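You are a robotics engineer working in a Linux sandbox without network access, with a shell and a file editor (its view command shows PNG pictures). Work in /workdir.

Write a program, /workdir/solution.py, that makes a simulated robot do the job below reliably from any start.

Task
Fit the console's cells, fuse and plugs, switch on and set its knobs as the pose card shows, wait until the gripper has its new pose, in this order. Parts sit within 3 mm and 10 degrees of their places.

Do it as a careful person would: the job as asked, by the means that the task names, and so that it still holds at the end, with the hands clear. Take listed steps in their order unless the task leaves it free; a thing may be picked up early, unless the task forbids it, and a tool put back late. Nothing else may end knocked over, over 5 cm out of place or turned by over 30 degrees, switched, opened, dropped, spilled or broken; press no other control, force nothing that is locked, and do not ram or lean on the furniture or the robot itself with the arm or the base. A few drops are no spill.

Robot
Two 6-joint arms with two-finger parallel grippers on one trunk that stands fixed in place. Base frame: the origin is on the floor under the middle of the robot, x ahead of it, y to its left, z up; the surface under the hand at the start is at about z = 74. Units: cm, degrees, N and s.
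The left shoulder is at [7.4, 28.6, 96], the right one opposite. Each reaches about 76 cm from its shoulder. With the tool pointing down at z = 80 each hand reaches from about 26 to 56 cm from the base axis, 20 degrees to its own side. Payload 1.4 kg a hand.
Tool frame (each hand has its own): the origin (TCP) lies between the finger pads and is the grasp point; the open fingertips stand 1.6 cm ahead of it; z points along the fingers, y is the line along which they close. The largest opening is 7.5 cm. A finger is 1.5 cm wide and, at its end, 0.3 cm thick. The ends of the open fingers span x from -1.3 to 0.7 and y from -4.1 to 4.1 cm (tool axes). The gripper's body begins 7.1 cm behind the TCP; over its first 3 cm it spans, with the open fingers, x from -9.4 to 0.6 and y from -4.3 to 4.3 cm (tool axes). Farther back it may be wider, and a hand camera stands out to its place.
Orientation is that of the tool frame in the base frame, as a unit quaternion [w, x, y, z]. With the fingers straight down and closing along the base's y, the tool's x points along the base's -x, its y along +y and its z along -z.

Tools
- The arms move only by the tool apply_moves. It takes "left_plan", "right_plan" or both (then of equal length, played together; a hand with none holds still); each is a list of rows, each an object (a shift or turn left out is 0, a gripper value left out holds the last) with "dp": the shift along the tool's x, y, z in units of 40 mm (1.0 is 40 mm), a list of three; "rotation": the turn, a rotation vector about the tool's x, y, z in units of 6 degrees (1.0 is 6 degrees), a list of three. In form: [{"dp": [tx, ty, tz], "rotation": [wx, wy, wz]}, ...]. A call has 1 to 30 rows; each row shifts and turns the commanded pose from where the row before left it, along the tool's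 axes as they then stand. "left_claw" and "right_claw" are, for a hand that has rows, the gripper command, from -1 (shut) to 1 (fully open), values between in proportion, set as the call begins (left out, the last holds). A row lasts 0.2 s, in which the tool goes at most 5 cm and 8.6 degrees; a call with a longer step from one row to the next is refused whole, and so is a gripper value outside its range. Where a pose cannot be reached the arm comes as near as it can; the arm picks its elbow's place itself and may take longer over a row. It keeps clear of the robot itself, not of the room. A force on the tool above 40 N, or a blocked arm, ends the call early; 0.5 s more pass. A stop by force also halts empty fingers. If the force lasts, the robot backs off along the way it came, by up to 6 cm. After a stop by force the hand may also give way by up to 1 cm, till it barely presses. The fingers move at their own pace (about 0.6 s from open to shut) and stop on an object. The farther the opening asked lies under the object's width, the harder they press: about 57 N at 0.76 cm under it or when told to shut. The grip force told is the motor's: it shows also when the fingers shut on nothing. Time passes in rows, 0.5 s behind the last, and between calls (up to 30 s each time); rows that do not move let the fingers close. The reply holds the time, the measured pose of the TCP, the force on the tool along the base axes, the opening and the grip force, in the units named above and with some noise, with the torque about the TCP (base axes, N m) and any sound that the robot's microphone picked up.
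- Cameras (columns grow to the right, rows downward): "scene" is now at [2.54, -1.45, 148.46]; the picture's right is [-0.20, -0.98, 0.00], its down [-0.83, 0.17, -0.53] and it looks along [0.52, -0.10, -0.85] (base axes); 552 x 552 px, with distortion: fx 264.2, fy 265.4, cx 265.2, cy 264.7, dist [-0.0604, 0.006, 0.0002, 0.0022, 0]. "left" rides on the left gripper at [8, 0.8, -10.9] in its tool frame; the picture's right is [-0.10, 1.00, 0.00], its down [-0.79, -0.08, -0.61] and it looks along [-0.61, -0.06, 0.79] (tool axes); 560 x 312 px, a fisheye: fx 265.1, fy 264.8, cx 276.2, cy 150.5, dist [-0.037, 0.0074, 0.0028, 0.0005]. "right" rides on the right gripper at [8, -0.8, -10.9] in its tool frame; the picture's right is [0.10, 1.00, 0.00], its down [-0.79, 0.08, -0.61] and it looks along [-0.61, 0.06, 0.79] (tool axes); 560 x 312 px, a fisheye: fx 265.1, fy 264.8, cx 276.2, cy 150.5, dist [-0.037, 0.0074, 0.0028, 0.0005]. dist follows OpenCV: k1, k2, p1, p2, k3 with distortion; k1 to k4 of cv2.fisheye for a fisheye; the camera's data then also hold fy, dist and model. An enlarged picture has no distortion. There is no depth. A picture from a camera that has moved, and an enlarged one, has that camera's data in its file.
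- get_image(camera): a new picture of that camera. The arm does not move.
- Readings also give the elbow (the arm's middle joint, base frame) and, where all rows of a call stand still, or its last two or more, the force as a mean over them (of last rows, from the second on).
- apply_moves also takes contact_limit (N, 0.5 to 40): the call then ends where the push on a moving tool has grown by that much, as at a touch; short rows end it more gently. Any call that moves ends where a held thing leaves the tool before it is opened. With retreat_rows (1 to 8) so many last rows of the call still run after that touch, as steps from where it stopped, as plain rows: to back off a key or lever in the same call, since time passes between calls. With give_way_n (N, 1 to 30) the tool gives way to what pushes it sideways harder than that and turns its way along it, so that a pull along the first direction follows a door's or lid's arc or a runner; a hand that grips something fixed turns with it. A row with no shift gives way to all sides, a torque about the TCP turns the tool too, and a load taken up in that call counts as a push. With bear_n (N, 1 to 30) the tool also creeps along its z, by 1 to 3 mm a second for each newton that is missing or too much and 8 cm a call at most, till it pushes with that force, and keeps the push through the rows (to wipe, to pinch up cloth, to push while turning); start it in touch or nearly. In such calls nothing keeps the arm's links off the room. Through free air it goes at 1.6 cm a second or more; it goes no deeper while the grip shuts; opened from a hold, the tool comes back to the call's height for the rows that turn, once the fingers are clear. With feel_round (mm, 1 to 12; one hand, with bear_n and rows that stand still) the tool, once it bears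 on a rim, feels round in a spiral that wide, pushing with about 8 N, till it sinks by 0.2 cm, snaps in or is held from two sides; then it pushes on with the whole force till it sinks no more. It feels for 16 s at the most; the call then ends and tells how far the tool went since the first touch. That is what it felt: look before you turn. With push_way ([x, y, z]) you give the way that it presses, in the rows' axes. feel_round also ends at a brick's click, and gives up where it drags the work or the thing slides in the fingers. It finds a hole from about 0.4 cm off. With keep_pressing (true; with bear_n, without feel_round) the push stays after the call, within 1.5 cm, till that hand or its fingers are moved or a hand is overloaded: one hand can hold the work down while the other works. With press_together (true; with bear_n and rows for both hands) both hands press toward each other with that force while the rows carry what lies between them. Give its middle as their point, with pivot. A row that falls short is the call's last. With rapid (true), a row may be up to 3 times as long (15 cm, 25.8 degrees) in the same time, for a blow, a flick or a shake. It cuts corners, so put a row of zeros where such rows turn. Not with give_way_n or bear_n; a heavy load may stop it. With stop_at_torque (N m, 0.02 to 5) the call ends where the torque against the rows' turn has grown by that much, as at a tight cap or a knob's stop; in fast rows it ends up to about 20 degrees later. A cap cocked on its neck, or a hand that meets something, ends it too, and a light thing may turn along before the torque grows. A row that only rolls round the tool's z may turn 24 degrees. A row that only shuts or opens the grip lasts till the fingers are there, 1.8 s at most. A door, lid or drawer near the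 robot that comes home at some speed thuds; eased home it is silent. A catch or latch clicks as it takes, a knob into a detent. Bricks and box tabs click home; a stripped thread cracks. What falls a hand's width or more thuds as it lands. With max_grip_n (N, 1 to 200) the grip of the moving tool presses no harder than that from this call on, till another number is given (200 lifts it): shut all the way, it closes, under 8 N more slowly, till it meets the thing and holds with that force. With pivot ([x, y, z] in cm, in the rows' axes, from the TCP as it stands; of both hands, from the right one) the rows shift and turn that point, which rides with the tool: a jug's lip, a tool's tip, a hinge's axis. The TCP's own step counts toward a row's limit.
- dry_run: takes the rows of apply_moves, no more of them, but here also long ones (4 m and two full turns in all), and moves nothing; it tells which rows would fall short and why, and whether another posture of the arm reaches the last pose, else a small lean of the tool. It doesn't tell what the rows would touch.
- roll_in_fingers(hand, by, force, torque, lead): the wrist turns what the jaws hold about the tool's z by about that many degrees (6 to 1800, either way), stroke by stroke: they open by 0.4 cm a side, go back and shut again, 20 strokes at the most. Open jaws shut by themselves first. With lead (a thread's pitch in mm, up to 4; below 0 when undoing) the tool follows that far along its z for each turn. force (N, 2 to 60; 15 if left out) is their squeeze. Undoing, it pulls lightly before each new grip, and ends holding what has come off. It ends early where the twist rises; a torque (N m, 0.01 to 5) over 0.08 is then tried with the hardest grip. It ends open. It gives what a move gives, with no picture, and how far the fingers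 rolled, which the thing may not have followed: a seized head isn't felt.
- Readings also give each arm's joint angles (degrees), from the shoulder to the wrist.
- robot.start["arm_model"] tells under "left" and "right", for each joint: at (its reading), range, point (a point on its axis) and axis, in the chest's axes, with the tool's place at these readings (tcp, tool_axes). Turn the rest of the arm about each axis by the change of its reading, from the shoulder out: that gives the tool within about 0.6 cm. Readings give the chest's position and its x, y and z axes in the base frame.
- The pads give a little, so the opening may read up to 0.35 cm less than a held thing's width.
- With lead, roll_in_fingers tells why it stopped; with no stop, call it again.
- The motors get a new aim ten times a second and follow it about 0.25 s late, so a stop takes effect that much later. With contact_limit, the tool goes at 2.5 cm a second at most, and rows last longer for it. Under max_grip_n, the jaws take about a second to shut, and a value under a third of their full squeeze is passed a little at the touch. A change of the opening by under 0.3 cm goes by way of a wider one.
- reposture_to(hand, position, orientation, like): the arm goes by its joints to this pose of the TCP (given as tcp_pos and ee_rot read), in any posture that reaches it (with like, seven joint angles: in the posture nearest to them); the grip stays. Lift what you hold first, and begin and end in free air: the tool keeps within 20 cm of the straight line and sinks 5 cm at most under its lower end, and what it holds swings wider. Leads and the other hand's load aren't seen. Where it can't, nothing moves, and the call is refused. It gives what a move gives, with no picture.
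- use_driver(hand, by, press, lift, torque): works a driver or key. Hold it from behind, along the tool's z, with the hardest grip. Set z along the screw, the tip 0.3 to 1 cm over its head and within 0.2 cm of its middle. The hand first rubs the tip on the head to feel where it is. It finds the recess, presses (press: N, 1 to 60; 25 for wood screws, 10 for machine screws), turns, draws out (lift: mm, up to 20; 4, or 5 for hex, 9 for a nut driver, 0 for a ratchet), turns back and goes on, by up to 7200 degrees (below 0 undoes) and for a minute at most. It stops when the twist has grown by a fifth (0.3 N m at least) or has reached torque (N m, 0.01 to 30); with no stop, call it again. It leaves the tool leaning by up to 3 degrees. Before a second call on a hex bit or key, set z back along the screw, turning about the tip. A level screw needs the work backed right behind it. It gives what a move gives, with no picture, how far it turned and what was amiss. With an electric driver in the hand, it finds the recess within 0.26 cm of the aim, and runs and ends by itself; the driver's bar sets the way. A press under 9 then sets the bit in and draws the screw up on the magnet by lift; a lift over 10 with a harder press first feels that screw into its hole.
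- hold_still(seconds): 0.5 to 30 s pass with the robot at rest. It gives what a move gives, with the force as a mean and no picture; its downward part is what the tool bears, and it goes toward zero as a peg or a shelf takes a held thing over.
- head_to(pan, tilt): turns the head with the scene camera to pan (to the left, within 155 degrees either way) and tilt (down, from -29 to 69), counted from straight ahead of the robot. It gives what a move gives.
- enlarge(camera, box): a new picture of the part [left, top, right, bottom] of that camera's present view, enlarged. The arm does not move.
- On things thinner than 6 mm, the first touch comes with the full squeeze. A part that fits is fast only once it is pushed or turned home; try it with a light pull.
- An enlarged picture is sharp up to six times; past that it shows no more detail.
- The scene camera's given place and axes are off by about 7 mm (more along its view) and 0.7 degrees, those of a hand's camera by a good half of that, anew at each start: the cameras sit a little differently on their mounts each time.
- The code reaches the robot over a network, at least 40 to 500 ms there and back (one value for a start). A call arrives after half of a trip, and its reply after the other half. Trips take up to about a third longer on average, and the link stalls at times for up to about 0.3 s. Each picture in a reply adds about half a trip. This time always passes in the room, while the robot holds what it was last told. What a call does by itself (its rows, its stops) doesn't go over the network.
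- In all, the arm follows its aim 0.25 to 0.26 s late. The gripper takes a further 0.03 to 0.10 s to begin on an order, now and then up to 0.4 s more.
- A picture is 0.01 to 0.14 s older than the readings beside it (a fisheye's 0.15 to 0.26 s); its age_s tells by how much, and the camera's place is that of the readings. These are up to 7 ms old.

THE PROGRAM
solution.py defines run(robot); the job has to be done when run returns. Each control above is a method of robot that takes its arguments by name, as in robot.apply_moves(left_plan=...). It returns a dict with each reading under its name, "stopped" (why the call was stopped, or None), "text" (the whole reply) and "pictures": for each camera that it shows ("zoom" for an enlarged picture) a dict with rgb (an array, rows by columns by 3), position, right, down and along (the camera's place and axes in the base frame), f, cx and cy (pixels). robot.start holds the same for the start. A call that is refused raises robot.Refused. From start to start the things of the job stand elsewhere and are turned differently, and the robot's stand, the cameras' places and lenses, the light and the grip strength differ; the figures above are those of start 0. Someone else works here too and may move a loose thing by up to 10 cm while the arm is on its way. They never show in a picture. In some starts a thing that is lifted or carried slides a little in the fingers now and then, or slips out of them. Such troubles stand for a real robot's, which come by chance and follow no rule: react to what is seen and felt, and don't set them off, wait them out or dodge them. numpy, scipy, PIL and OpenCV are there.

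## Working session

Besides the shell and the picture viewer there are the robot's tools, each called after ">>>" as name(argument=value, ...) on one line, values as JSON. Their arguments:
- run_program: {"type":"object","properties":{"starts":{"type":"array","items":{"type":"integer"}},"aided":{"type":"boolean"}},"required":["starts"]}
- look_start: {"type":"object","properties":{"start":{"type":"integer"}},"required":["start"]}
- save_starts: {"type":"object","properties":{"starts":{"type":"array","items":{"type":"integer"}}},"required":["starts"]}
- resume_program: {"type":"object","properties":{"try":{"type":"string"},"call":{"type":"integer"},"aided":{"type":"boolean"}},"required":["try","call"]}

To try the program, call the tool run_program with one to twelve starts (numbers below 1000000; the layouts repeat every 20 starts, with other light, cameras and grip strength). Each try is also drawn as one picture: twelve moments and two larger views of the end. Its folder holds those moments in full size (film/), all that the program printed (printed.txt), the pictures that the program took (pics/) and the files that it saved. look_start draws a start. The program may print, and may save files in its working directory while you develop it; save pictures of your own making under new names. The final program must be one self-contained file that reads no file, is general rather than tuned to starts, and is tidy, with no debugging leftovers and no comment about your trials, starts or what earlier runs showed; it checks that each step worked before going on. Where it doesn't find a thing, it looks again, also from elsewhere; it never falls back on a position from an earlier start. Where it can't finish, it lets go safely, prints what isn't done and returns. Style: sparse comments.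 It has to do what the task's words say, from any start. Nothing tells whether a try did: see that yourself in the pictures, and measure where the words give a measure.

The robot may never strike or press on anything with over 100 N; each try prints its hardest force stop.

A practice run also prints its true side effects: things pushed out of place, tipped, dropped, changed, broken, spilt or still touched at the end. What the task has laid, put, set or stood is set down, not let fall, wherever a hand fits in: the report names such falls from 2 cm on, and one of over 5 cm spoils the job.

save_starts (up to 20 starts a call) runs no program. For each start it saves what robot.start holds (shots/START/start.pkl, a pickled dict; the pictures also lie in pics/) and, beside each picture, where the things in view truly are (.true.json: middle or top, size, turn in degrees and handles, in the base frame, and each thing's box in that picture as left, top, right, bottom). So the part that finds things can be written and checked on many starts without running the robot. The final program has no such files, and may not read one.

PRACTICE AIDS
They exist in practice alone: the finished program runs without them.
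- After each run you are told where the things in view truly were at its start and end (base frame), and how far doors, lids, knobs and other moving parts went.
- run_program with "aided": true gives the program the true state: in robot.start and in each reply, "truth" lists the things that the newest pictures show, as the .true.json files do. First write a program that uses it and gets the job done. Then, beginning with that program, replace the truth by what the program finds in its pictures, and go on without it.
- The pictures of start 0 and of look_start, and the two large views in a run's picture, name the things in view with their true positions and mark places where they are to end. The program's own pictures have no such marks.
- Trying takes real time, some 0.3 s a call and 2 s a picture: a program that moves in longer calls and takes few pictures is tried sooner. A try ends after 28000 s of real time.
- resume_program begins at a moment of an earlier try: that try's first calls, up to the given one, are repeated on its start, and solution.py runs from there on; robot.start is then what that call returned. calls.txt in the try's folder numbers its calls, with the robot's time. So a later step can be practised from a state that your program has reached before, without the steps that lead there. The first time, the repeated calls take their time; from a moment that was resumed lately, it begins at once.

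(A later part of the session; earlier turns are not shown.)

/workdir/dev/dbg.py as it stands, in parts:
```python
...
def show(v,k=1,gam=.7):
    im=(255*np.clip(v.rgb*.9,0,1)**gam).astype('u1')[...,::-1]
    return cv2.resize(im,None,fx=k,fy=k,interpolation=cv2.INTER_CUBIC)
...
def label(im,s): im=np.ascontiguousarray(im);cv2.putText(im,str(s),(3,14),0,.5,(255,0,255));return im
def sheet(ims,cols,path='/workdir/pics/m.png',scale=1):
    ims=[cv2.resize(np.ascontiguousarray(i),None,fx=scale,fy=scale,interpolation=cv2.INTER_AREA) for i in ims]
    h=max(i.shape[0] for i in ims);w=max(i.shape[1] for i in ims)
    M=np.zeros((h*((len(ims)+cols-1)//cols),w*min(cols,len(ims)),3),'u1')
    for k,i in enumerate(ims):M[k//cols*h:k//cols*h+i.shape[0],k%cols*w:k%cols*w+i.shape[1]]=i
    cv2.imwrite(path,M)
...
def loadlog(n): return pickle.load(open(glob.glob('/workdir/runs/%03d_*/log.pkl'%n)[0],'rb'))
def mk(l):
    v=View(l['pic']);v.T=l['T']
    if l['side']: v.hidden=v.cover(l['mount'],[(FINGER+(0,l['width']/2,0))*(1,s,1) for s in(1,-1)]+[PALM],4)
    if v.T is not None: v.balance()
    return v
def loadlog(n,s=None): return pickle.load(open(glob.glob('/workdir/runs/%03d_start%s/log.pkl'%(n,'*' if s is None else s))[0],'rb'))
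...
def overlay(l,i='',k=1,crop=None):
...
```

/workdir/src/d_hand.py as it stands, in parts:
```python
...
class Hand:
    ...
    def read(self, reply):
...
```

>>> run_program(starts=[1,2,3,4,5,6])

```text
start 1: the program ran to its end; ended at 112 s after 76 calls; force stops 0; side effects: none; picture: runs/027_start1/film.png
truly, at the start (base frame, cm): console cell middle [39.3, -26.6, 76.0], turned -135.0 degrees; console cell middle [36.1, -23.4, 76.0], turned 45.0 degrees; console cell middle [32.9, -20.2, 76.0], turned -135.0 degrees; console cell middle [29.8, -17.0, 76.0], turned -135.0 degrees; red servo plug middle [53.1, -17.3, 76.4], turned -135.0 degrees; yellow servo plug middle [47.2, -23.3, 76.4], turned -135.0 degrees; green servo plug middle [56.1, -14.4, 76.4], turned -135.0 degrees; blue servo plug middle [50.1, -20.3, 76.4], turned -135.0 degrees; trainer arm middle [77.9, 5.5, 77.9], turned 45.0 degrees; claw dial middle [41.9, -8.4, 79.4], turned to 54.0 degrees (shut 0.0, open 270.0); console switch middle [38.0, -12.1, 78.7], turned to -12.0 degrees (shut -12.0, open 12.0); roll dial middle [46.2, -4.2, 79.4], turned to 135.0 degrees (shut 0.0, open 270.0); lift dial middle [50.4, 0.1, 79.4], turned to 0.0 degrees (shut 0.0, open 270.0); blue wiping cloth middle [34.4, -46.8, 75.4], its own corners [[35.5, -63.6, 74.1], [49.1, -50.3, 74.1], [32.1, -31.7, 74.1], [20.5, -42.4, 74.1]], 45% lying open; servo console middle [49.1, -6.0, 77.3], turned -135.0 degrees; pan dial middle [54.7, 4.3, 79.4], turned to 54.0 degrees (shut 0.0, open 270.0)
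truly, at the end (base frame, cm): console cell middle [39.3, -26.6, 76.0], turned -135.0 degrees; console cell middle [36.1, -23.4, 76.0], turned 45.0 degrees; console cell middle [32.9, -20.2, 76.0], turned -135.0 degrees; console cell middle [29.8, -17.0, 76.0], turned -135.0 degrees; console fuse middle [57.3, 8.4, 75.8], turned 44.0 degrees; red servo plug middle [53.1, -17.3, 76.4], turned -135.0 degrees; yellow servo plug middle [47.2, -23.3, 76.4], turned -135.0 degrees; green servo plug middle [56.1, -14.4, 76.4], turned -135.0 degrees; blue servo plug middle [50.1, -20.3, 76.4], turned -135.0 degrees; trainer arm middle [77.9, 5.5, 77.9], turned 45.0 degrees; blue wiping cloth middle [34.4, -46.8, 75.4], its own corners [[35.5, -63.6, 74.1], [49.1, -50.3, 74.1], [32.1, -31.7, 74.1], [20.5, -42.4, 74.1]], 45% lying open; console switch middle [38.0, -12.1, 78.7], turned to -12.0 degrees (shut -12.0, open 12.0); claw dial middle [41.9, -8.4, 79.4], turned to 54.0 degrees (shut 0.0, open 270.0); pan dial middle [54.7, 4.3, 79.4], turned to 54.0 degrees (shut 0.0, open 270.0); lift dial middle [50.4, 0.1, 79.4], turned to 0.0 degrees (shut 0.0, open 270.0); roll dial middle [46.2, -4.2, 79.4], turned to 135.0 degrees (shut 0.0, open 270.0)
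truly, parts that move: claw dial turns from 0 (shut) to 270 (open) degrees: 54 at the start, 54 to 54 on the way, 54 at the end; console switch turns from -12 (shut) to 12 (open) degrees: -12 at the start, -12 to -12 on the way, -12 at the end; roll dial turns from 0 (shut) to 270 (open) degrees: 135 at the start, 135 to 135 on the way, 135 at the end; lift dial turns from 0 (shut) to 270 (open) degrees: 0 at the start, 0 to 0 on the way, 0 at the end; pan dial turns from 0 (shut) to 270 (open) degrees: 54 at the start, 54 to 54 on the way, 54 at the end; trainer turntable turns from -68 (shut) to 68 (open) degrees: 40.5 at the start, 40.5 to 40.5 on the way, 40.5 at the end
Trying again: the fallen fuse is out of reach
not done no fuse is in sight

start 2: the program ran to its end; ended at 127 s after 66 calls; force stops 0; side effects: none; picture: runs/027_start2/film.png
truly, at the start (base frame, cm): console cell middle [39.3, -26.6, 76.0], turned -135.0 degrees; console cell middle [36.1, -23.4, 76.0], turned 45.0 degrees; console cell middle [32.9, -20.2, 76.0], turned -135.0 degrees; console cell middle [29.8, -17.0, 76.0], turned -135.0 degrees; console fuse middle [60.1, 10.6, 75.9], turned -135.0 degrees; red servo plug middle [53.1, -17.3, 76.4], turned -135.0 degrees; yellow servo plug middle [47.2, -23.3, 76.4], turned -135.0 degrees; green servo plug middle [56.1, -14.4, 76.4], turned -135.0 degrees; blue servo plug middle [50.1, -20.3, 76.4], turned -135.0 degrees; trainer arm middle [77.9, 5.5, 77.9], turned 45.0 degrees; console switch middle [38.0, -12.1, 78.7], turned to -12.0 degrees (shut -12.0, open 12.0); claw dial middle [41.9, -8.4, 79.4], turned to 54.0 degrees (shut 0.0, open 270.0); roll dial middle [46.2, -4.2, 79.4], turned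 to 135.0 degrees (shut 0.0, open 270.0); lift dial middle [50.4, 0.1, 79.4], turned to 0.0 degrees (shut 0.0, open 270.0); blue wiping cloth middle [34.4, -46.8, 75.4], its own corners [[35.5, -63.6, 74.1], [49.1, -50.3, 74.1], [32.1, -31.7, 74.1], [20.5, -42.4, 74.1]], 45% lying open; servo console middle [49.1, -6.0, 77.3], turned -135.0 degrees
truly, at the end (base frame, cm): console cell middle [39.3, -26.6, 76.0], turned -135.0 degrees; console cell middle [36.1, -23.4, 76.0], turned 45.0 degrees; console cell middle [32.9, -20.2, 76.0], turned -135.0 degrees; console cell middle [29.8, -17.0, 76.0], turned -135.0 degrees; console fuse middle [60.4, 10.4, 76.5], turned -134.0 degrees; red servo plug middle [53.1, -17.3, 76.4], turned -135.0 degrees; yellow servo plug middle [47.2, -23.3, 76.4], turned -135.0 degrees; green servo plug middle [56.1, -14.4, 76.4], turned -135.0 degrees; blue servo plug middle [50.1, -20.3, 76.4], turned -135.0 degrees; trainer arm middle [77.9, 5.5, 77.9], turned 45.0 degrees; blue wiping cloth middle [34.4, -46.8, 75.4], its own corners [[35.5, -63.6, 74.1], [49.1, -50.3, 74.1], [32.1, -31.7, 74.1], [20.5, -42.4, 74.1]], 45% lying open; console switch middle [38.0, -12.1, 78.7], turned to -12.0 degrees (shut -12.0, open 12.0); claw dial middle [41.9, -8.4, 79.4], turned to 54.0 degrees (shut 0.0, open 270.0); pan dial middle [54.7, 4.3, 79.4], turned to 54.0 degrees (shut 0.0, open 270.0); lift dial middle [50.4, 0.1, 79.4], turned to 0.0 degrees (shut 0.0, open 270.0); roll dial middle [46.2, -4.2, 79.4], turned to 135.0 degrees (shut 0.0, open 270.0)
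truly, parts that move: console switch turns from -12 (shut) to 12 (open) degrees: -12 at the start, -12 to -12 on the way, -12 at the end; claw dial turns from 0 (shut) to 270 (open) degrees: 54 at the start, 54 to 54 on the way, 54 at the end; roll dial turns from 0 (shut) to 270 (open) degrees: 135 at the start, 135 to 135 on the way, 135 at the end; lift dial turns from 0 (shut) to 270 (open) degrees: 0 at the start, 0 to 0 on the way, 0 at the end; pan dial turns from 0 (shut) to 270 (open) degrees: 54 at the start, 54 to 54 on the way, 54 at the end; trainer turntable turns from -68 (shut) to 68 (open) degrees: 40.5 at the start, 40.5 to 40.5 on the way, 40.5 at the end
Trying again: the fuse is not where it was
not done the fuse is not where it was

start 3: the program ran to its end; ended at 122 s after 72 calls; force stops 0; side effects: none; picture: runs/027_start3/film.png
truly, at the start (base frame, cm): console cell middle [39.3, -26.6, 76.0], turned -135.0 degrees; console cell middle [36.1, -23.4, 76.0], turned 45.0 degrees; console cell middle [32.9, -20.2, 76.0], turned -135.0 degrees; console cell middle [29.8, -17.0, 76.0], turned -135.0 degrees; console fuse middle [60.1, 10.6, 75.9], turned -135.0 degrees; red servo plug middle [53.1, -17.3, 76.4], turned -135.0 degrees; yellow servo plug middle [47.2, -23.3, 76.4], turned -135.0 degrees; green servo plug middle [56.1, -14.4, 76.4], turned -135.0 degrees; blue servo plug middle [50.1, -20.3, 76.4], turned -135.0 degrees; trainer arm middle [77.9, 5.5, 77.9], turned 45.0 degrees; console switch middle [38.0, -12.1, 78.7], turned to -12.0 degrees (shut -12.0, open 12.0); claw dial middle [41.9, -8.4, 79.4], turned to 54.0 degrees (shut 0.0, open 270.0); roll dial middle [46.2, -4.2, 79.4],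 turned to 135.0 degrees (shut 0.0, open 270.0); lift dial middle [50.4, 0.1, 79.4], turned to 0.0 degrees (shut 0.0, open 270.0); blue wiping cloth middle [34.4, -46.8, 75.4], its own corners [[35.5, -63.6, 74.1], [49.1, -50.3, 74.1], [32.1, -31.7, 74.1], [20.5, -42.4, 74.1]], 45% lying open; servo console middle [49.1, -6.0, 77.3], turned -135.0 degrees
truly, at the end (base frame, cm): console cell middle [39.3, -26.6, 76.0], turned -135.0 degrees; console cell middle [36.1, -23.4, 76.0], turned 45.0 degrees; console cell middle [32.9, -20.2, 76.0], turned -135.0 degrees; console cell middle [29.8, -17.0, 76.0], turned -135.0 degrees; console fuse middle [59.7, 11.1, 75.7], turned -135.0 degrees; red servo plug middle [53.1, -17.3, 76.4], turned -135.0 degrees; yellow servo plug middle [47.2, -23.3, 76.4], turned -135.0 degrees; green servo plug middle [56.1, -14.4, 76.4], turned -135.0 degrees; blue servo plug middle [50.1, -20.3, 76.4], turned -135.0 degrees; trainer arm middle [77.9, 5.5, 77.9], turned 45.0 degrees; blue wiping cloth middle [34.4, -46.8, 75.4], its own corners [[35.5, -63.6, 74.1], [49.1, -50.3, 74.1], [32.1, -31.7, 74.1], [20.5, -42.4, 74.1]], 45% lying open; console switch middle [38.0, -12.1, 78.7], turned to -12.0 degrees (shut -12.0, open 12.0); claw dial middle [41.9, -8.4, 79.4], turned to 54.0 degrees (shut 0.0, open 270.0); pan dial middle [54.7, 4.3, 79.4], turned to 54.0 degrees (shut 0.0, open 270.0); lift dial middle [50.4, 0.1, 79.4], turned to 0.0 degrees (shut 0.0, open 270.0); roll dial middle [46.2, -4.2, 79.4], turned to 135.0 degrees (shut 0.0, open 270.0)
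truly, parts that move: console switch turns from -12 (shut) to 12 (open) degrees: -12 at the start, -12 to -12 on the way, -12 at the end; claw dial turns from 0 (shut) to 270 (open) degrees: 54 at the start, 54 to 54 on the way, 54 at the end; roll dial turns from 0 (shut) to 270 (open) degrees: 135 at the start, 135 to 135 on the way, 135 at the end; lift dial turns from 0 (shut) to 270 (open) degrees: 0 at the start, 0 to 0 on the way, 0 at the end; pan dial turns from 0 (shut) to 270 (open) degrees: 54 at the start, 54 to 54 on the way, 54 at the end; trainer turntable turns from -68 (shut) to 68 (open) degrees: 40.5 at the start, 40.5 to 40.5 on the way, 40.5 at the end
Trying again: the fuse is not where it was
not done the fuse was not gripped

start 4: the program ran to its end; ended at 120 s after 91 calls; force stops 0; side effects: none; picture: runs/027_start4/film.png
truly, at the start (base frame, cm): console cell middle [39.3, -26.6, 76.0], turned -135.0 degrees; console cell middle [36.1, -23.4, 76.0], turned 45.0 degrees; console cell middle [32.9, -20.2, 76.0], turned -135.0 degrees; console cell middle [29.8, -17.0, 76.0], turned -135.0 degrees; console fuse middle [60.1, 10.6, 75.9], turned -135.0 degrees; red servo plug middle [53.1, -17.3, 76.4], turned -135.0 degrees; yellow servo plug middle [47.2, -23.3, 76.4], turned -135.0 degrees; green servo plug middle [56.1, -14.4, 76.4], turned -135.0 degrees; blue servo plug middle [50.1, -20.3, 76.4], turned -135.0 degrees; trainer arm middle [77.9, 5.5, 77.9], turned 45.0 degrees; console switch middle [38.0, -12.1, 78.7], turned to -12.0 degrees (shut -12.0, open 12.0); claw dial middle [41.9, -8.4, 79.4], turned to 54.0 degrees (shut 0.0, open 270.0); roll dial middle [46.2, -4.2, 79.4], turned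 to 135.0 degrees (shut 0.0, open 270.0); lift dial middle [50.4, 0.1, 79.4], turned to 0.0 degrees (shut 0.0, open 270.0); blue wiping cloth middle [34.4, -46.8, 75.4], its own corners [[35.5, -63.6, 74.1], [49.1, -50.3, 74.1], [32.1, -31.7, 74.1], [20.5, -42.4, 74.1]], 45% lying open; servo console middle [49.1, -6.0, 77.3], turned -135.0 degrees
truly, at the end (base frame, cm): console cell middle [39.3, -26.6, 76.0], turned -135.0 degrees; console cell middle [36.1, -23.4, 76.0], turned 45.0 degrees; console cell middle [32.9, -20.2, 76.0], turned -135.0 degrees; console cell middle [29.8, -17.0, 76.0], turned -135.0 degrees; console fuse middle [33.7, -4.1, 75.1], turned -45.0 degrees; red servo plug middle [53.1, -17.3, 76.4], turned -135.0 degrees; yellow servo plug middle [47.2, -23.3, 76.4], turned -135.0 degrees; green servo plug middle [56.1, -14.4, 76.4], turned -135.0 degrees; blue servo plug middle [50.1, -20.3, 76.4], turned -135.0 degrees; trainer arm middle [77.9, 5.5, 77.9], turned 45.0 degrees; blue wiping cloth middle [34.4, -46.8, 75.4], its own corners [[35.5, -63.6, 74.1], [49.1, -50.3, 74.1], [32.1, -31.7, 74.1], [20.5, -42.4, 74.1]], 45% lying open; console switch middle [38.0, -12.1, 78.7], turned to -12.0 degrees (shut -12.0, open 12.0); claw dial middle [41.9, -8.4, 79.4], turned to 54.0 degrees (shut 0.0, open 270.0); pan dial middle [54.7, 4.3, 79.4], turned to 54.0 degrees (shut 0.0, open 270.0); lift dial middle [50.4, 0.1, 79.4], turned to 0.0 degrees (shut 0.0, open 270.0); roll dial middle [46.2, -4.2, 79.4], turned to 135.0 degrees (shut 0.0, open 270.0)
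truly, parts that move: console switch turns from -12 (shut) to 12 (open) degrees: -12 at the start, -12 to -12 on the way, -12 at the end; claw dial turns from 0 (shut) to 270 (open) degrees: 54 at the start, 54 to 54 on the way, 54 at the end; roll dial turns from 0 (shut) to 270 (open) degrees: 135 at the start, 135 to 135 on the way, 135 at the end; lift dial turns from 0 (shut) to 270 (open) degrees: 0 at the start, 0 to 0 on the way, 0 at the end; pan dial turns from 0 (shut) to 270 (open) degrees: 54 at the start, 54 to 54 on the way, 54 at the end; trainer turntable turns from -68 (shut) to 68 (open) degrees: 40.5 at the start, 40.5 to 40.5 on the way, 40.5 at the end
Trying again: the fallen fuse is out of reach
not done the fallen fuse is out of reach

start 5: the program ran to its end; ended at 105 s after 68 calls; force stops 0; side effects: none; picture: runs/027_start5/film.png
truly, at the start (base frame, cm): console cell middle [39.3, -26.6, 76.0], turned -135.0 degrees; console cell middle [36.1, -23.4, 76.0], turned 45.0 degrees; console cell middle [32.9, -20.2, 76.0], turned -135.0 degrees; console cell middle [29.8, -17.0, 76.0], turned -135.0 degrees; console fuse middle [60.1, 10.6, 75.9], turned -135.0 degrees; red servo plug middle [53.1, -17.3, 76.4], turned -135.0 degrees; yellow servo plug middle [47.2, -23.3, 76.4], turned -135.0 degrees; green servo plug middle [56.1, -14.4, 76.4], turned -135.0 degrees; blue servo plug middle [50.1, -20.3, 76.4], turned -135.0 degrees; trainer arm middle [77.9, 5.5, 77.9], turned 45.0 degrees; claw dial middle [41.9, -8.4, 79.4], turned to 54.0 degrees (shut 0.0, open 270.0); console switch middle [38.0, -12.1, 78.7], turned to -12.0 degrees (shut -12.0, open 12.0); roll dial middle [46.2, -4.2, 79.4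], turned to 135.0 degrees (shut 0.0, open 270.0); lift dial middle [50.4, 0.1, 79.4], turned to 0.0 degrees (shut 0.0, open 270.0); servo console middle [49.1, -6.0, 77.3], turned -135.0 degrees; pan dial middle [54.7, 4.3, 79.4], turned to 54.0 degrees (shut 0.0, open 270.0)
truly, at the end (base frame, cm): console cell middle [39.3, -26.6, 76.0], turned -135.0 degrees; console cell middle [36.1, -23.4, 76.0], turned 45.0 degrees; console cell middle [32.9, -20.2, 76.0], turned -135.0 degrees; console cell middle [29.8, -17.0, 76.0], turned -135.0 degrees; console fuse middle [59.8, 10.7, 76.5], turned -135.0 degrees; red servo plug middle [53.1, -17.3, 76.4], turned -135.0 degrees; yellow servo plug middle [47.2, -23.3, 76.4], turned -135.0 degrees; green servo plug middle [56.1, -14.4, 76.4], turned -135.0 degrees; blue servo plug middle [50.1, -20.3, 76.4], turned -135.0 degrees; trainer arm middle [77.9, 5.5, 77.9], turned 45.0 degrees; blue wiping cloth middle [34.4, -46.8, 75.4], its own corners [[35.5, -63.6, 74.1], [49.1, -50.3, 74.1], [32.1, -31.7, 74.1], [20.5, -42.4, 74.1]], 45% lying open; console switch middle [38.0, -12.1, 78.7], turned to -12.0 degrees (shut -12.0, open 12.0); claw dial middle [41.9, -8.4, 79.4], turned to 54.0 degrees (shut 0.0, open 270.0); pan dial middle [54.7, 4.3, 79.4], turned to 54.0 degrees (shut 0.0, open 270.0); lift dial middle [50.4, 0.1, 79.4], turned to 0.0 degrees (shut 0.0, open 270.0); roll dial middle [46.2, -4.2, 79.4], turned to 135.0 degrees (shut 0.0, open 270.0)
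truly, parts that move: claw dial turns from 0 (shut) to 270 (open) degrees: 54 at the start, 54 to 54 on the way, 54 at the end; console switch turns from -12 (shut) to 12 (open) degrees: -12 at the start, -12 to -12 on the way, -12 at the end; roll dial turns from 0 (shut) to 270 (open) degrees: 135 at the start, 135 to 135 on the way, 135 at the end; lift dial turns from 0 (shut) to 270 (open) degrees: 0 at the start, 0 to 0 on the way, 0 at the end; pan dial turns from 0 (shut) to 270 (open) degrees: 54 at the start, 54 to 54 on the way, 54 at the end; trainer turntable turns from -68 (shut) to 68 (open) degrees: 40.5 at the start, 40.5 to 40.5 on the way, 40.5 at the end
Trying again: the fuse is not where it was
not done the fuse is not where it was

start 6: the program ran to its end; ended at 105 s after 68 calls; force stops 0; side effects: none; picture: runs/027_start6/film.png
truly, at the start (base frame, cm): console cell middle [39.3, -26.6, 76.0], turned -135.0 degrees; console cell middle [36.1, -23.4, 76.0], turned 45.0 degrees; console cell middle [32.9, -20.2, 76.0], turned -135.0 degrees; console cell middle [29.8, -17.0, 76.0], turned -135.0 degrees; console fuse middle [60.1, 10.6, 75.9], turned -135.0 degrees; red servo plug middle [53.1, -17.3, 76.4], turned -135.0 degrees; yellow servo plug middle [47.2, -23.3, 76.4], turned -135.0 degrees; green servo plug middle [56.1, -14.4, 76.4], turned -135.0 degrees; blue servo plug middle [50.1, -20.3, 76.4], turned -135.0 degrees; trainer arm middle [77.9, 5.5, 77.9], turned 45.0 degrees; console switch middle [38.0, -12.1, 78.7], turned to -12.0 degrees (shut -12.0, open 12.0); claw dial middle [41.9, -8.4, 79.4], turned to 54.0 degrees (shut 0.0, open 270.0); roll dial middle [46.2, -4.2, 79.4],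 turned to 135.0 degrees (shut 0.0, open 270.0); lift dial middle [50.4, 0.1, 79.4], turned to 0.0 degrees (shut 0.0, open 270.0); servo console middle [49.1, -6.0, 77.3], turned -135.0 degrees; pan dial middle [54.7, 4.3, 79.4], turned to 54.0 degrees (shut 0.0, open 270.0)
truly, at the end (base frame, cm): console cell middle [39.3, -26.6, 76.0], turned -135.0 degrees; console cell middle [36.1, -23.4, 76.0], turned 45.0 degrees; console cell middle [32.9, -20.2, 76.0], turned -135.0 degrees; console cell middle [29.8, -17.0, 76.0], turned -135.0 degrees; console fuse middle [60.7, 10.7, 76.5], turned -134.0 degrees; red servo plug middle [53.1, -17.3, 76.4], turned -135.0 degrees; yellow servo plug middle [47.2, -23.3, 76.4], turned -135.0 degrees; green servo plug middle [56.1, -14.4, 76.4], turned -135.0 degrees; blue servo plug middle [50.1, -20.3, 76.4], turned -135.0 degrees; trainer arm middle [77.9, 5.5, 77.9], turned 45.0 degrees; blue wiping cloth middle [34.4, -46.8, 75.4], its own corners [[35.5, -63.6, 74.1], [49.1, -50.3, 74.1], [32.1, -31.7, 74.1], [20.5, -42.4, 74.1]], 45% lying open; console switch middle [38.0, -12.1, 78.7], turned to -12.0 degrees (shut -12.0, open 12.0); claw dial middle [41.9, -8.4, 79.4], turned to 54.0 degrees (shut 0.0, open 270.0); pan dial middle [54.7, 4.3, 79.4], turned to 54.0 degrees (shut 0.0, open 270.0); lift dial middle [50.4, 0.1, 79.4], turned to 0.0 degrees (shut 0.0, open 270.0); roll dial middle [46.2, -4.2, 79.4], turned to 135.0 degrees (shut 0.0, open 270.0)
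truly, parts that move: console switch turns from -12 (shut) to 12 (open) degrees: -12 at the start, -12 to -12 on the way, -12 at the end; claw dial turns from 0 (shut) to 270 (open) degrees: 54 at the start, 54 to 54 on the way, 54 at the end; roll dial turns from 0 (shut) to 270 (open) degrees: 135 at the start, 135 to 135 on the way, 135 at the end; lift dial turns from 0 (shut) to 270 (open) degrees: 0 at the start, 0 to 0 on the way, 0 at the end; pan dial turns from 0 (shut) to 270 (open) degrees: 54 at the start, 54 to 54 on the way, 54 at the end; trainer turntable turns from -68 (shut) to 68 (open) degrees: 40.5 at the start, 40.5 to 40.5 on the way, 40.5 at the end
Trying again: the fuse is not where it was
not done the fuse is not where it was
```

```bash
cd /workdir && cat > /tmp/t7.py <<'E'
exec(open('/workdir/dev/dbg.py').read())
ims=[];ims2=[]
for s in range(1,7):
    L=loadlog(27,s);i=[k for k,l in enumerate(L) if l['tag']=='dropped'][0]
    ims.append(label(show(mk(L[i]))[130:430,130:430],s))
    h=[l for l in L[i:] if l['side']]
    l=h[1] if len(h)>1 else h[0]
    ims2.append(overlay(l,s)[100:400,130:430])
sheet(ims+ims2,6)
E
python3 /tmp/t7.py; awk '/== take fuse/{n++} n>=1' runs/027_start4/log.txt | grep -v "nudge\|plug\|^cell" | cut -c1-140 | tail -42
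```

```text
    recheck fuse 93 93 93 93 [-0.   -0.    0.   -0.   -0.    0.19]
  guide [ 0.2  -0.1  -2.92] [-0.5  -0.23 -0.36] 1
    recheck fuse 94 94 94 94 [-0.   -0.    0.   -0.   -0.    0.08]
  guide [ 0.15 -0.06 -1.4 ] [-0.63 -0.17 -0.33] 1
    recheck fuse 92 94 92 94 [-0.   -0.    0.    0.   -0.   -0.11]
  guide [ 0.02  0.11 -0.63] [-0.72 -0.13 -0.34] 1
    recheck fuse 94 95 94 95 [ 0.   0.   0.  -0.  -0.   0.2]
  guide [-0.    0.09 -0.01] [-0.28  0.12 -0.22] 1
  touch 0.03679969086700785 [-0.64  1.27  5.77]
held off [-0.24  0.03 -0.15  0.06 -0.19  0.22] width 1.82
    recheck fuse 90 95 90 95 [-0.    0.   -0.02 -0.   -0.   -0.  ]
    recheck fuse 92 95 92 95 [-0.    0.   -0.02 -0.   -0.   -0.  ]
  guide [ 0.02  0.37 -1.81] [-0.12 -0.01 -0.08] 1
    recheck fuse 93 95 92 95 [-0.    0.   -0.02 -0.   -0.   -0.  ]
  guide [ 0.    0.13 -0.8 ] [ 0.28 -0.01 -0.02] 1
    recheck fuse 91 95 91 95 [-0.    0.   -0.03  0.   -0.    0.  ]
  guide [-0.01  0.14 -0.03] [-0.59  0.16  0.04] 1
    nofit
  down [-0.02  0.06 -0.44 -0.07  0.04 -0.05] [ 0.72 -2.12  1.1 ]
    nofit
  down [-0.09 -0.17 -0.31 -0.81  0.15  0.02] [-0.36  1.34  0.4 ]
    nofit
  down [-0.04 -0.15 -0.12 -0.81  0.17 -0.1 ] [1.33 2.34 3.9 ]
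relocate [-0.28  0.1  -0.    0.    0.    2.42] 0.7567567567567568
face 0.07442786 0.037376806
Traceback (most recent call last):
  File "solution.py", line 1457, in drop_fuse
    try: job.persist(steps[8][1]);print('fuse done')
         ~~~~~~~~~~~^^^^^^^^^^^^^
  File "solution.py", line 1388, in persist
    return step()
  File "solution.py", line 1273, in fit
    self.take_for(self.find(name), seat)
    ~~~~~~~~~~~~~^^^^^^^^^^^^^^^^^^^^^^^
  File "solution.py", line 1263, in take_for
    return self.take_fallen(part, seat)
           ~~~~~~~~~~~~~~~~^^^^^^^^^^^^
  File "solution.py", line 1256, in take_fallen
    raise Trouble('the fallen fuse is out of reach')
<run_path>.Trouble: the fallen fuse is out of reach

not done the fallen fuse is out of reach
```

View /workdir/pics/m.png

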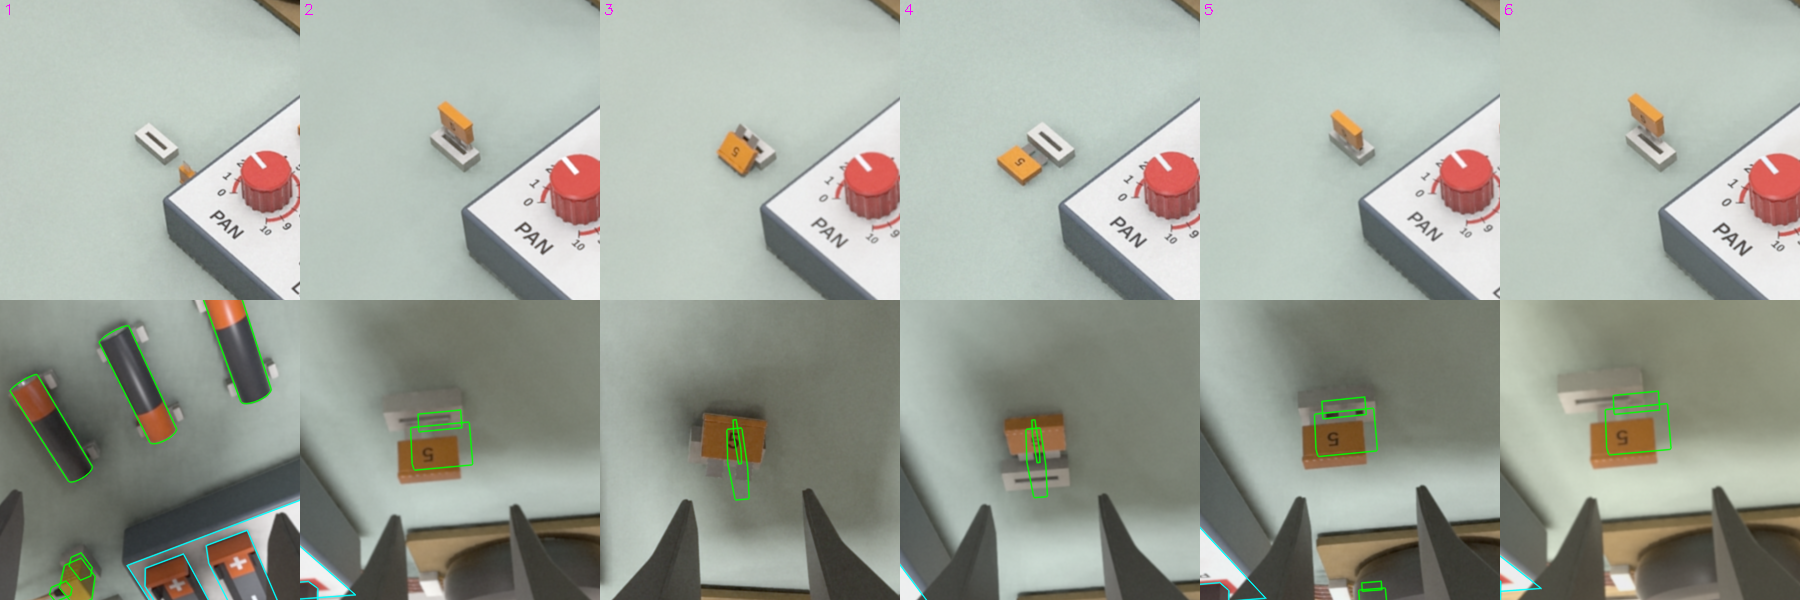

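```bash
cd /workdir && ls keep src dev && cat dev/build.sh && wc -l src/*.py keep/final_v6.py && diff -r keep/src_v6 src | head -400
```

```text
dev:
Ts0.pkl
Ts1.pkl
after.py
ba.py
bench.py
build.sh
dbg.py
ed.py
fake.py
fitk.py
full.py
handfind.py
kin.py
lib0.py
meas.py
mont.py
nstat.py
plans.py
shiftscan.py
slide.py
slidetest.py
stats.py
t.py
tail.py
unused.py
vis.py
x1.py
x2.py
x3.py
xa.py
xb.py

keep:
final_v6.py
src_v1
src_v2
src_v3
src_v4
src_v5
src_v6
v1.py

src:
a_base.py
b_view.py
c_parts.py
d_hand.py
e_job.py
#!/bin/sh
# no argument: the final program; else a debug build with dev/$1.py appended
cd /workdir
if [ -n "$1" ]; then cat src/[a-y]_*.py dev/tail.py dev/$1.py > solution.py; else cat src/[a-y]_*.py | grep -v '# DBG$' > solution.py; fi
python3 -m py_compile solution.py
   137 src/a_base.py
   255 src/b_view.py
   288 src/c_parts.py
   300 src/d_hand.py
   430 src/e_job.py
  1325 keep/final_v6.py
  2735 total
diff -r keep/src_v6/a_base.py src/a_base.py
64,67d63
< def moved(T, step):
<     return frame(rot(step[3:]) @ T[:3, :3], T[:3, 3] + step[:3])
< 
< 
diff -r keep/src_v6/c_parts.py src/c_parts.py
130a131,159
> class FallenFuse(Part):
>     """The fuse on its side. Origin in the middle of its body, x away from its blades."""
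>     thickness, flat = Fuse.thickness, MAT_Z + .23
>     upright = shift(x=-1.225) @ turn('y', 90) @ turn('z', -90)
>     shape = coloured = apply(upright, Fuse.shape)
>     solids = [shape, apply(upright, Fuse.solids[1])]
> 
>     def __init__(self, T):
>         super().__init__('fuse', 'amber', T)
> 
>     def grips(self, lean):
>         """The fingertips' lower corner is just above the mat."""
>         return [grip_pose((0, 0, .55 * np.sin(np.radians(abs(lean)))), azimuth, lean) @ shift(x=-.1) for azimuth in (0, 180)]
> 
>     def face(self, view):
>         """Turns its frame so that the blades lie on the side where something hides the mat."""
>         def tone(x, y):
>             patch = np.dstack(np.meshgrid(x + np.linspace(-.08, .08, 3), y + np.linspace(-.12, .12, 5), 0))
>             return np.log(view.sample(view.project(view.T @ self.T, patch)) + .02).mean((0, 1))
> 
>         def odd(x):
>             difference = (tone(x, .45) + tone(x, -.45) - tone(1.6 * x, .45) - tone(1.6 * x, -.45)) / 2
>             return norm(difference - .8 * difference.mean())
> 
>         log('face', odd(-1.08), odd(1.08))  # DBG
>         if odd(1.08) > odd(-1.08):
>             self.T = self.T @ turn('z', 180)
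> 
> 
181a211
>     guesses += [FallenFuse(T) for T in TableMap(view, FallenFuse.flat).blobs('amber', 1.8, 4.5)]
192c222
<             found.append((part, fit.share))
---
>             found.append((part, fit.share + .15 * isinstance(part, FallenFuse)))
diff -r keep/src_v6/d_hand.py src/d_hand.py
201c201,206
<         stopped = self.go(lifted(self.pose), lifted(pose), **options)
---
>         path = [lifted(self.pose), lifted(pose)]
>         halfway = inv(self.console) @ self.chain.forward(np.mean([self.joints_for(T, 3)[0] for T in path], 0))[0]
>         if norm(gap(halfway, lifted(halfway))) > 2:
>             log('    dip', gap(halfway, lifted(halfway))[2])  # DBG
>             path.insert(1, lifted(halfway))
>         stopped = self.go(*path, **options)
diff -r keep/src_v6/e_job.py src/e_job.py
158a159,162
>         if isinstance(part, FallenFuse):
>             hand.press(3)
>             log('  touch', apply(hand.pose, FINGERTIP)[:, 2].min() - MAT_Z, hand.force)  # DBG
>             part.T[2, 3] += apply(hand.pose, FINGERTIP)[:, 2].min() - MAT_Z
242,248c246,251
<     def lay_flat(self, cell, seat):
<         """Lays a cell on the free mat, to take it anew: that levels it, and gives a quarter of a turn end for end."""
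<         spot = self.roomiest(cell)
<         for (x, y), angle in product(self.FREE_MAT, (90, -90, 0)):
<             rest = shift(x, y, Cell.flat) @ turn('z', angle)
<             if all(norm(gap(p.T, rest)[:2]) > 6 for p in self.loose if p is not cell) and self.plan(cell, rest, seat):
<                 way = self.plan(cell, cell.T @ spot, rest @ spot)
---
>     def lay_flat(self, part, headings, suits, spot=np.eye(4)):
>         """Lays a part on the free mat, in a pose that suits the next grip; it is taken at the given spot."""
>         for (x, y), angle in product(self.FREE_MAT, headings):
>             rest = shift(x, y, part.flat) @ turn('z', angle)
>             if all(norm(gap(p.T, rest)[:2]) > 6 for p in self.loose if p is not part) and suits(rest):
>                 way = self.plan(part, part.T @ spot, rest @ spot)
250,252c253,255
<                     self.take(cell, way[0], spot @ way[1])
<                     self.set_down(rest, 1 if cell.astray else .3)
<                     return self.relocate(cell)
---
>                     self.take(part, way[0], spot @ way[1])
>                     self.set_down(rest, 1 if part.astray else .3)
>                     return self.relocate(part)
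254,255c257,258
<     def relocate(self, cell):
<         """A cell may roll as it is let go, so the head looks where it lies."""
---
>     def relocate(self, part):
>         """A part may roll as it is let go, so the head looks where it lies."""
257c260
<         fits = (cell.fit(view, view.T @ cell.T @ shift(x, y), STANDING) for x, y in product((0, -.7, .7), repeat=2))
---
>         fits = (part.fit(view, view.T @ part.T @ shift(x, y), STANDING) for x, y in product((0, -.7, .7), repeat=2))
259c262
<         log('relocate', gap(cell.T, inv(view.T) @ fit.T) * (1, 1, 1, 57, 57, 57), fit.share)  # DBG
---
>         log('relocate', gap(part.T, inv(view.T) @ fit.T) * (1, 1, 1, 57, 57, 57), fit.share)  # DBG
261,262c264,265
<             raise Trouble('the cell does not lie where it was put')
<         cell.T, cell.astray = inv(view.T) @ fit.T, False
---
>             raise Trouble('the %s does not lie where it was put' % part.name)
>         part.T, part.astray = inv(view.T) @ fit.T, False
264,265c267,283
<     def fit(self, name, seat):
<         part = self.find(name)
---
>     def take_fallen(self, fuse, seat):
>         """Takes a fallen fuse leaning far back, so that it is upright when the hand leans far forward."""
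>         def able(T):
>             return [h for h in self.hands if h.bend([T @ grip, seat @ inv(fuse.upright) @ grip]) > self.BEND]
> 
>         grip = fuse.grips(-40)[0]
>         self.lay_flat(fuse, (0, 180), lambda rest: able(rest) and able(rest @ turn('z', 180)))
>         fuse.face(self.overview(fuse.T[:3, 3], (8, 8, 0)))
>         if fuse.T[1, 3] > -PLATE[1] - 3 or not able(fuse.T):
>             raise Trouble('the fallen fuse is out of reach')
>         self.take(fuse, able(fuse.T)[0], grip)
>         self.hand.part, self.hand.held = Fuse(fuse.T @ fuse.upright), self.hand.held @ fuse.upright
> 
>     def take_for(self, part, seat):
>         """A cell is first laid flat if it lies askew or the wrong way round, which one grip cannot undo."""
>         if isinstance(part, FallenFuse):
>             return self.take_fallen(part, seat)
268c286
<             self.lay_flat(part, seat)
---
>             self.lay_flat(part, (90, -90, 0), lambda rest: self.plan(part, rest, seat), self.roomiest(part))
271c289
<             raise Trouble('the %s is out of reach' % name)
---
>             raise Trouble('the %s is out of reach' % part.name)
272a291,294
> 
>     def fit(self, name, seat):
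>         self.take_for(self.find(name), seat)
>         part = self.hand.part
```

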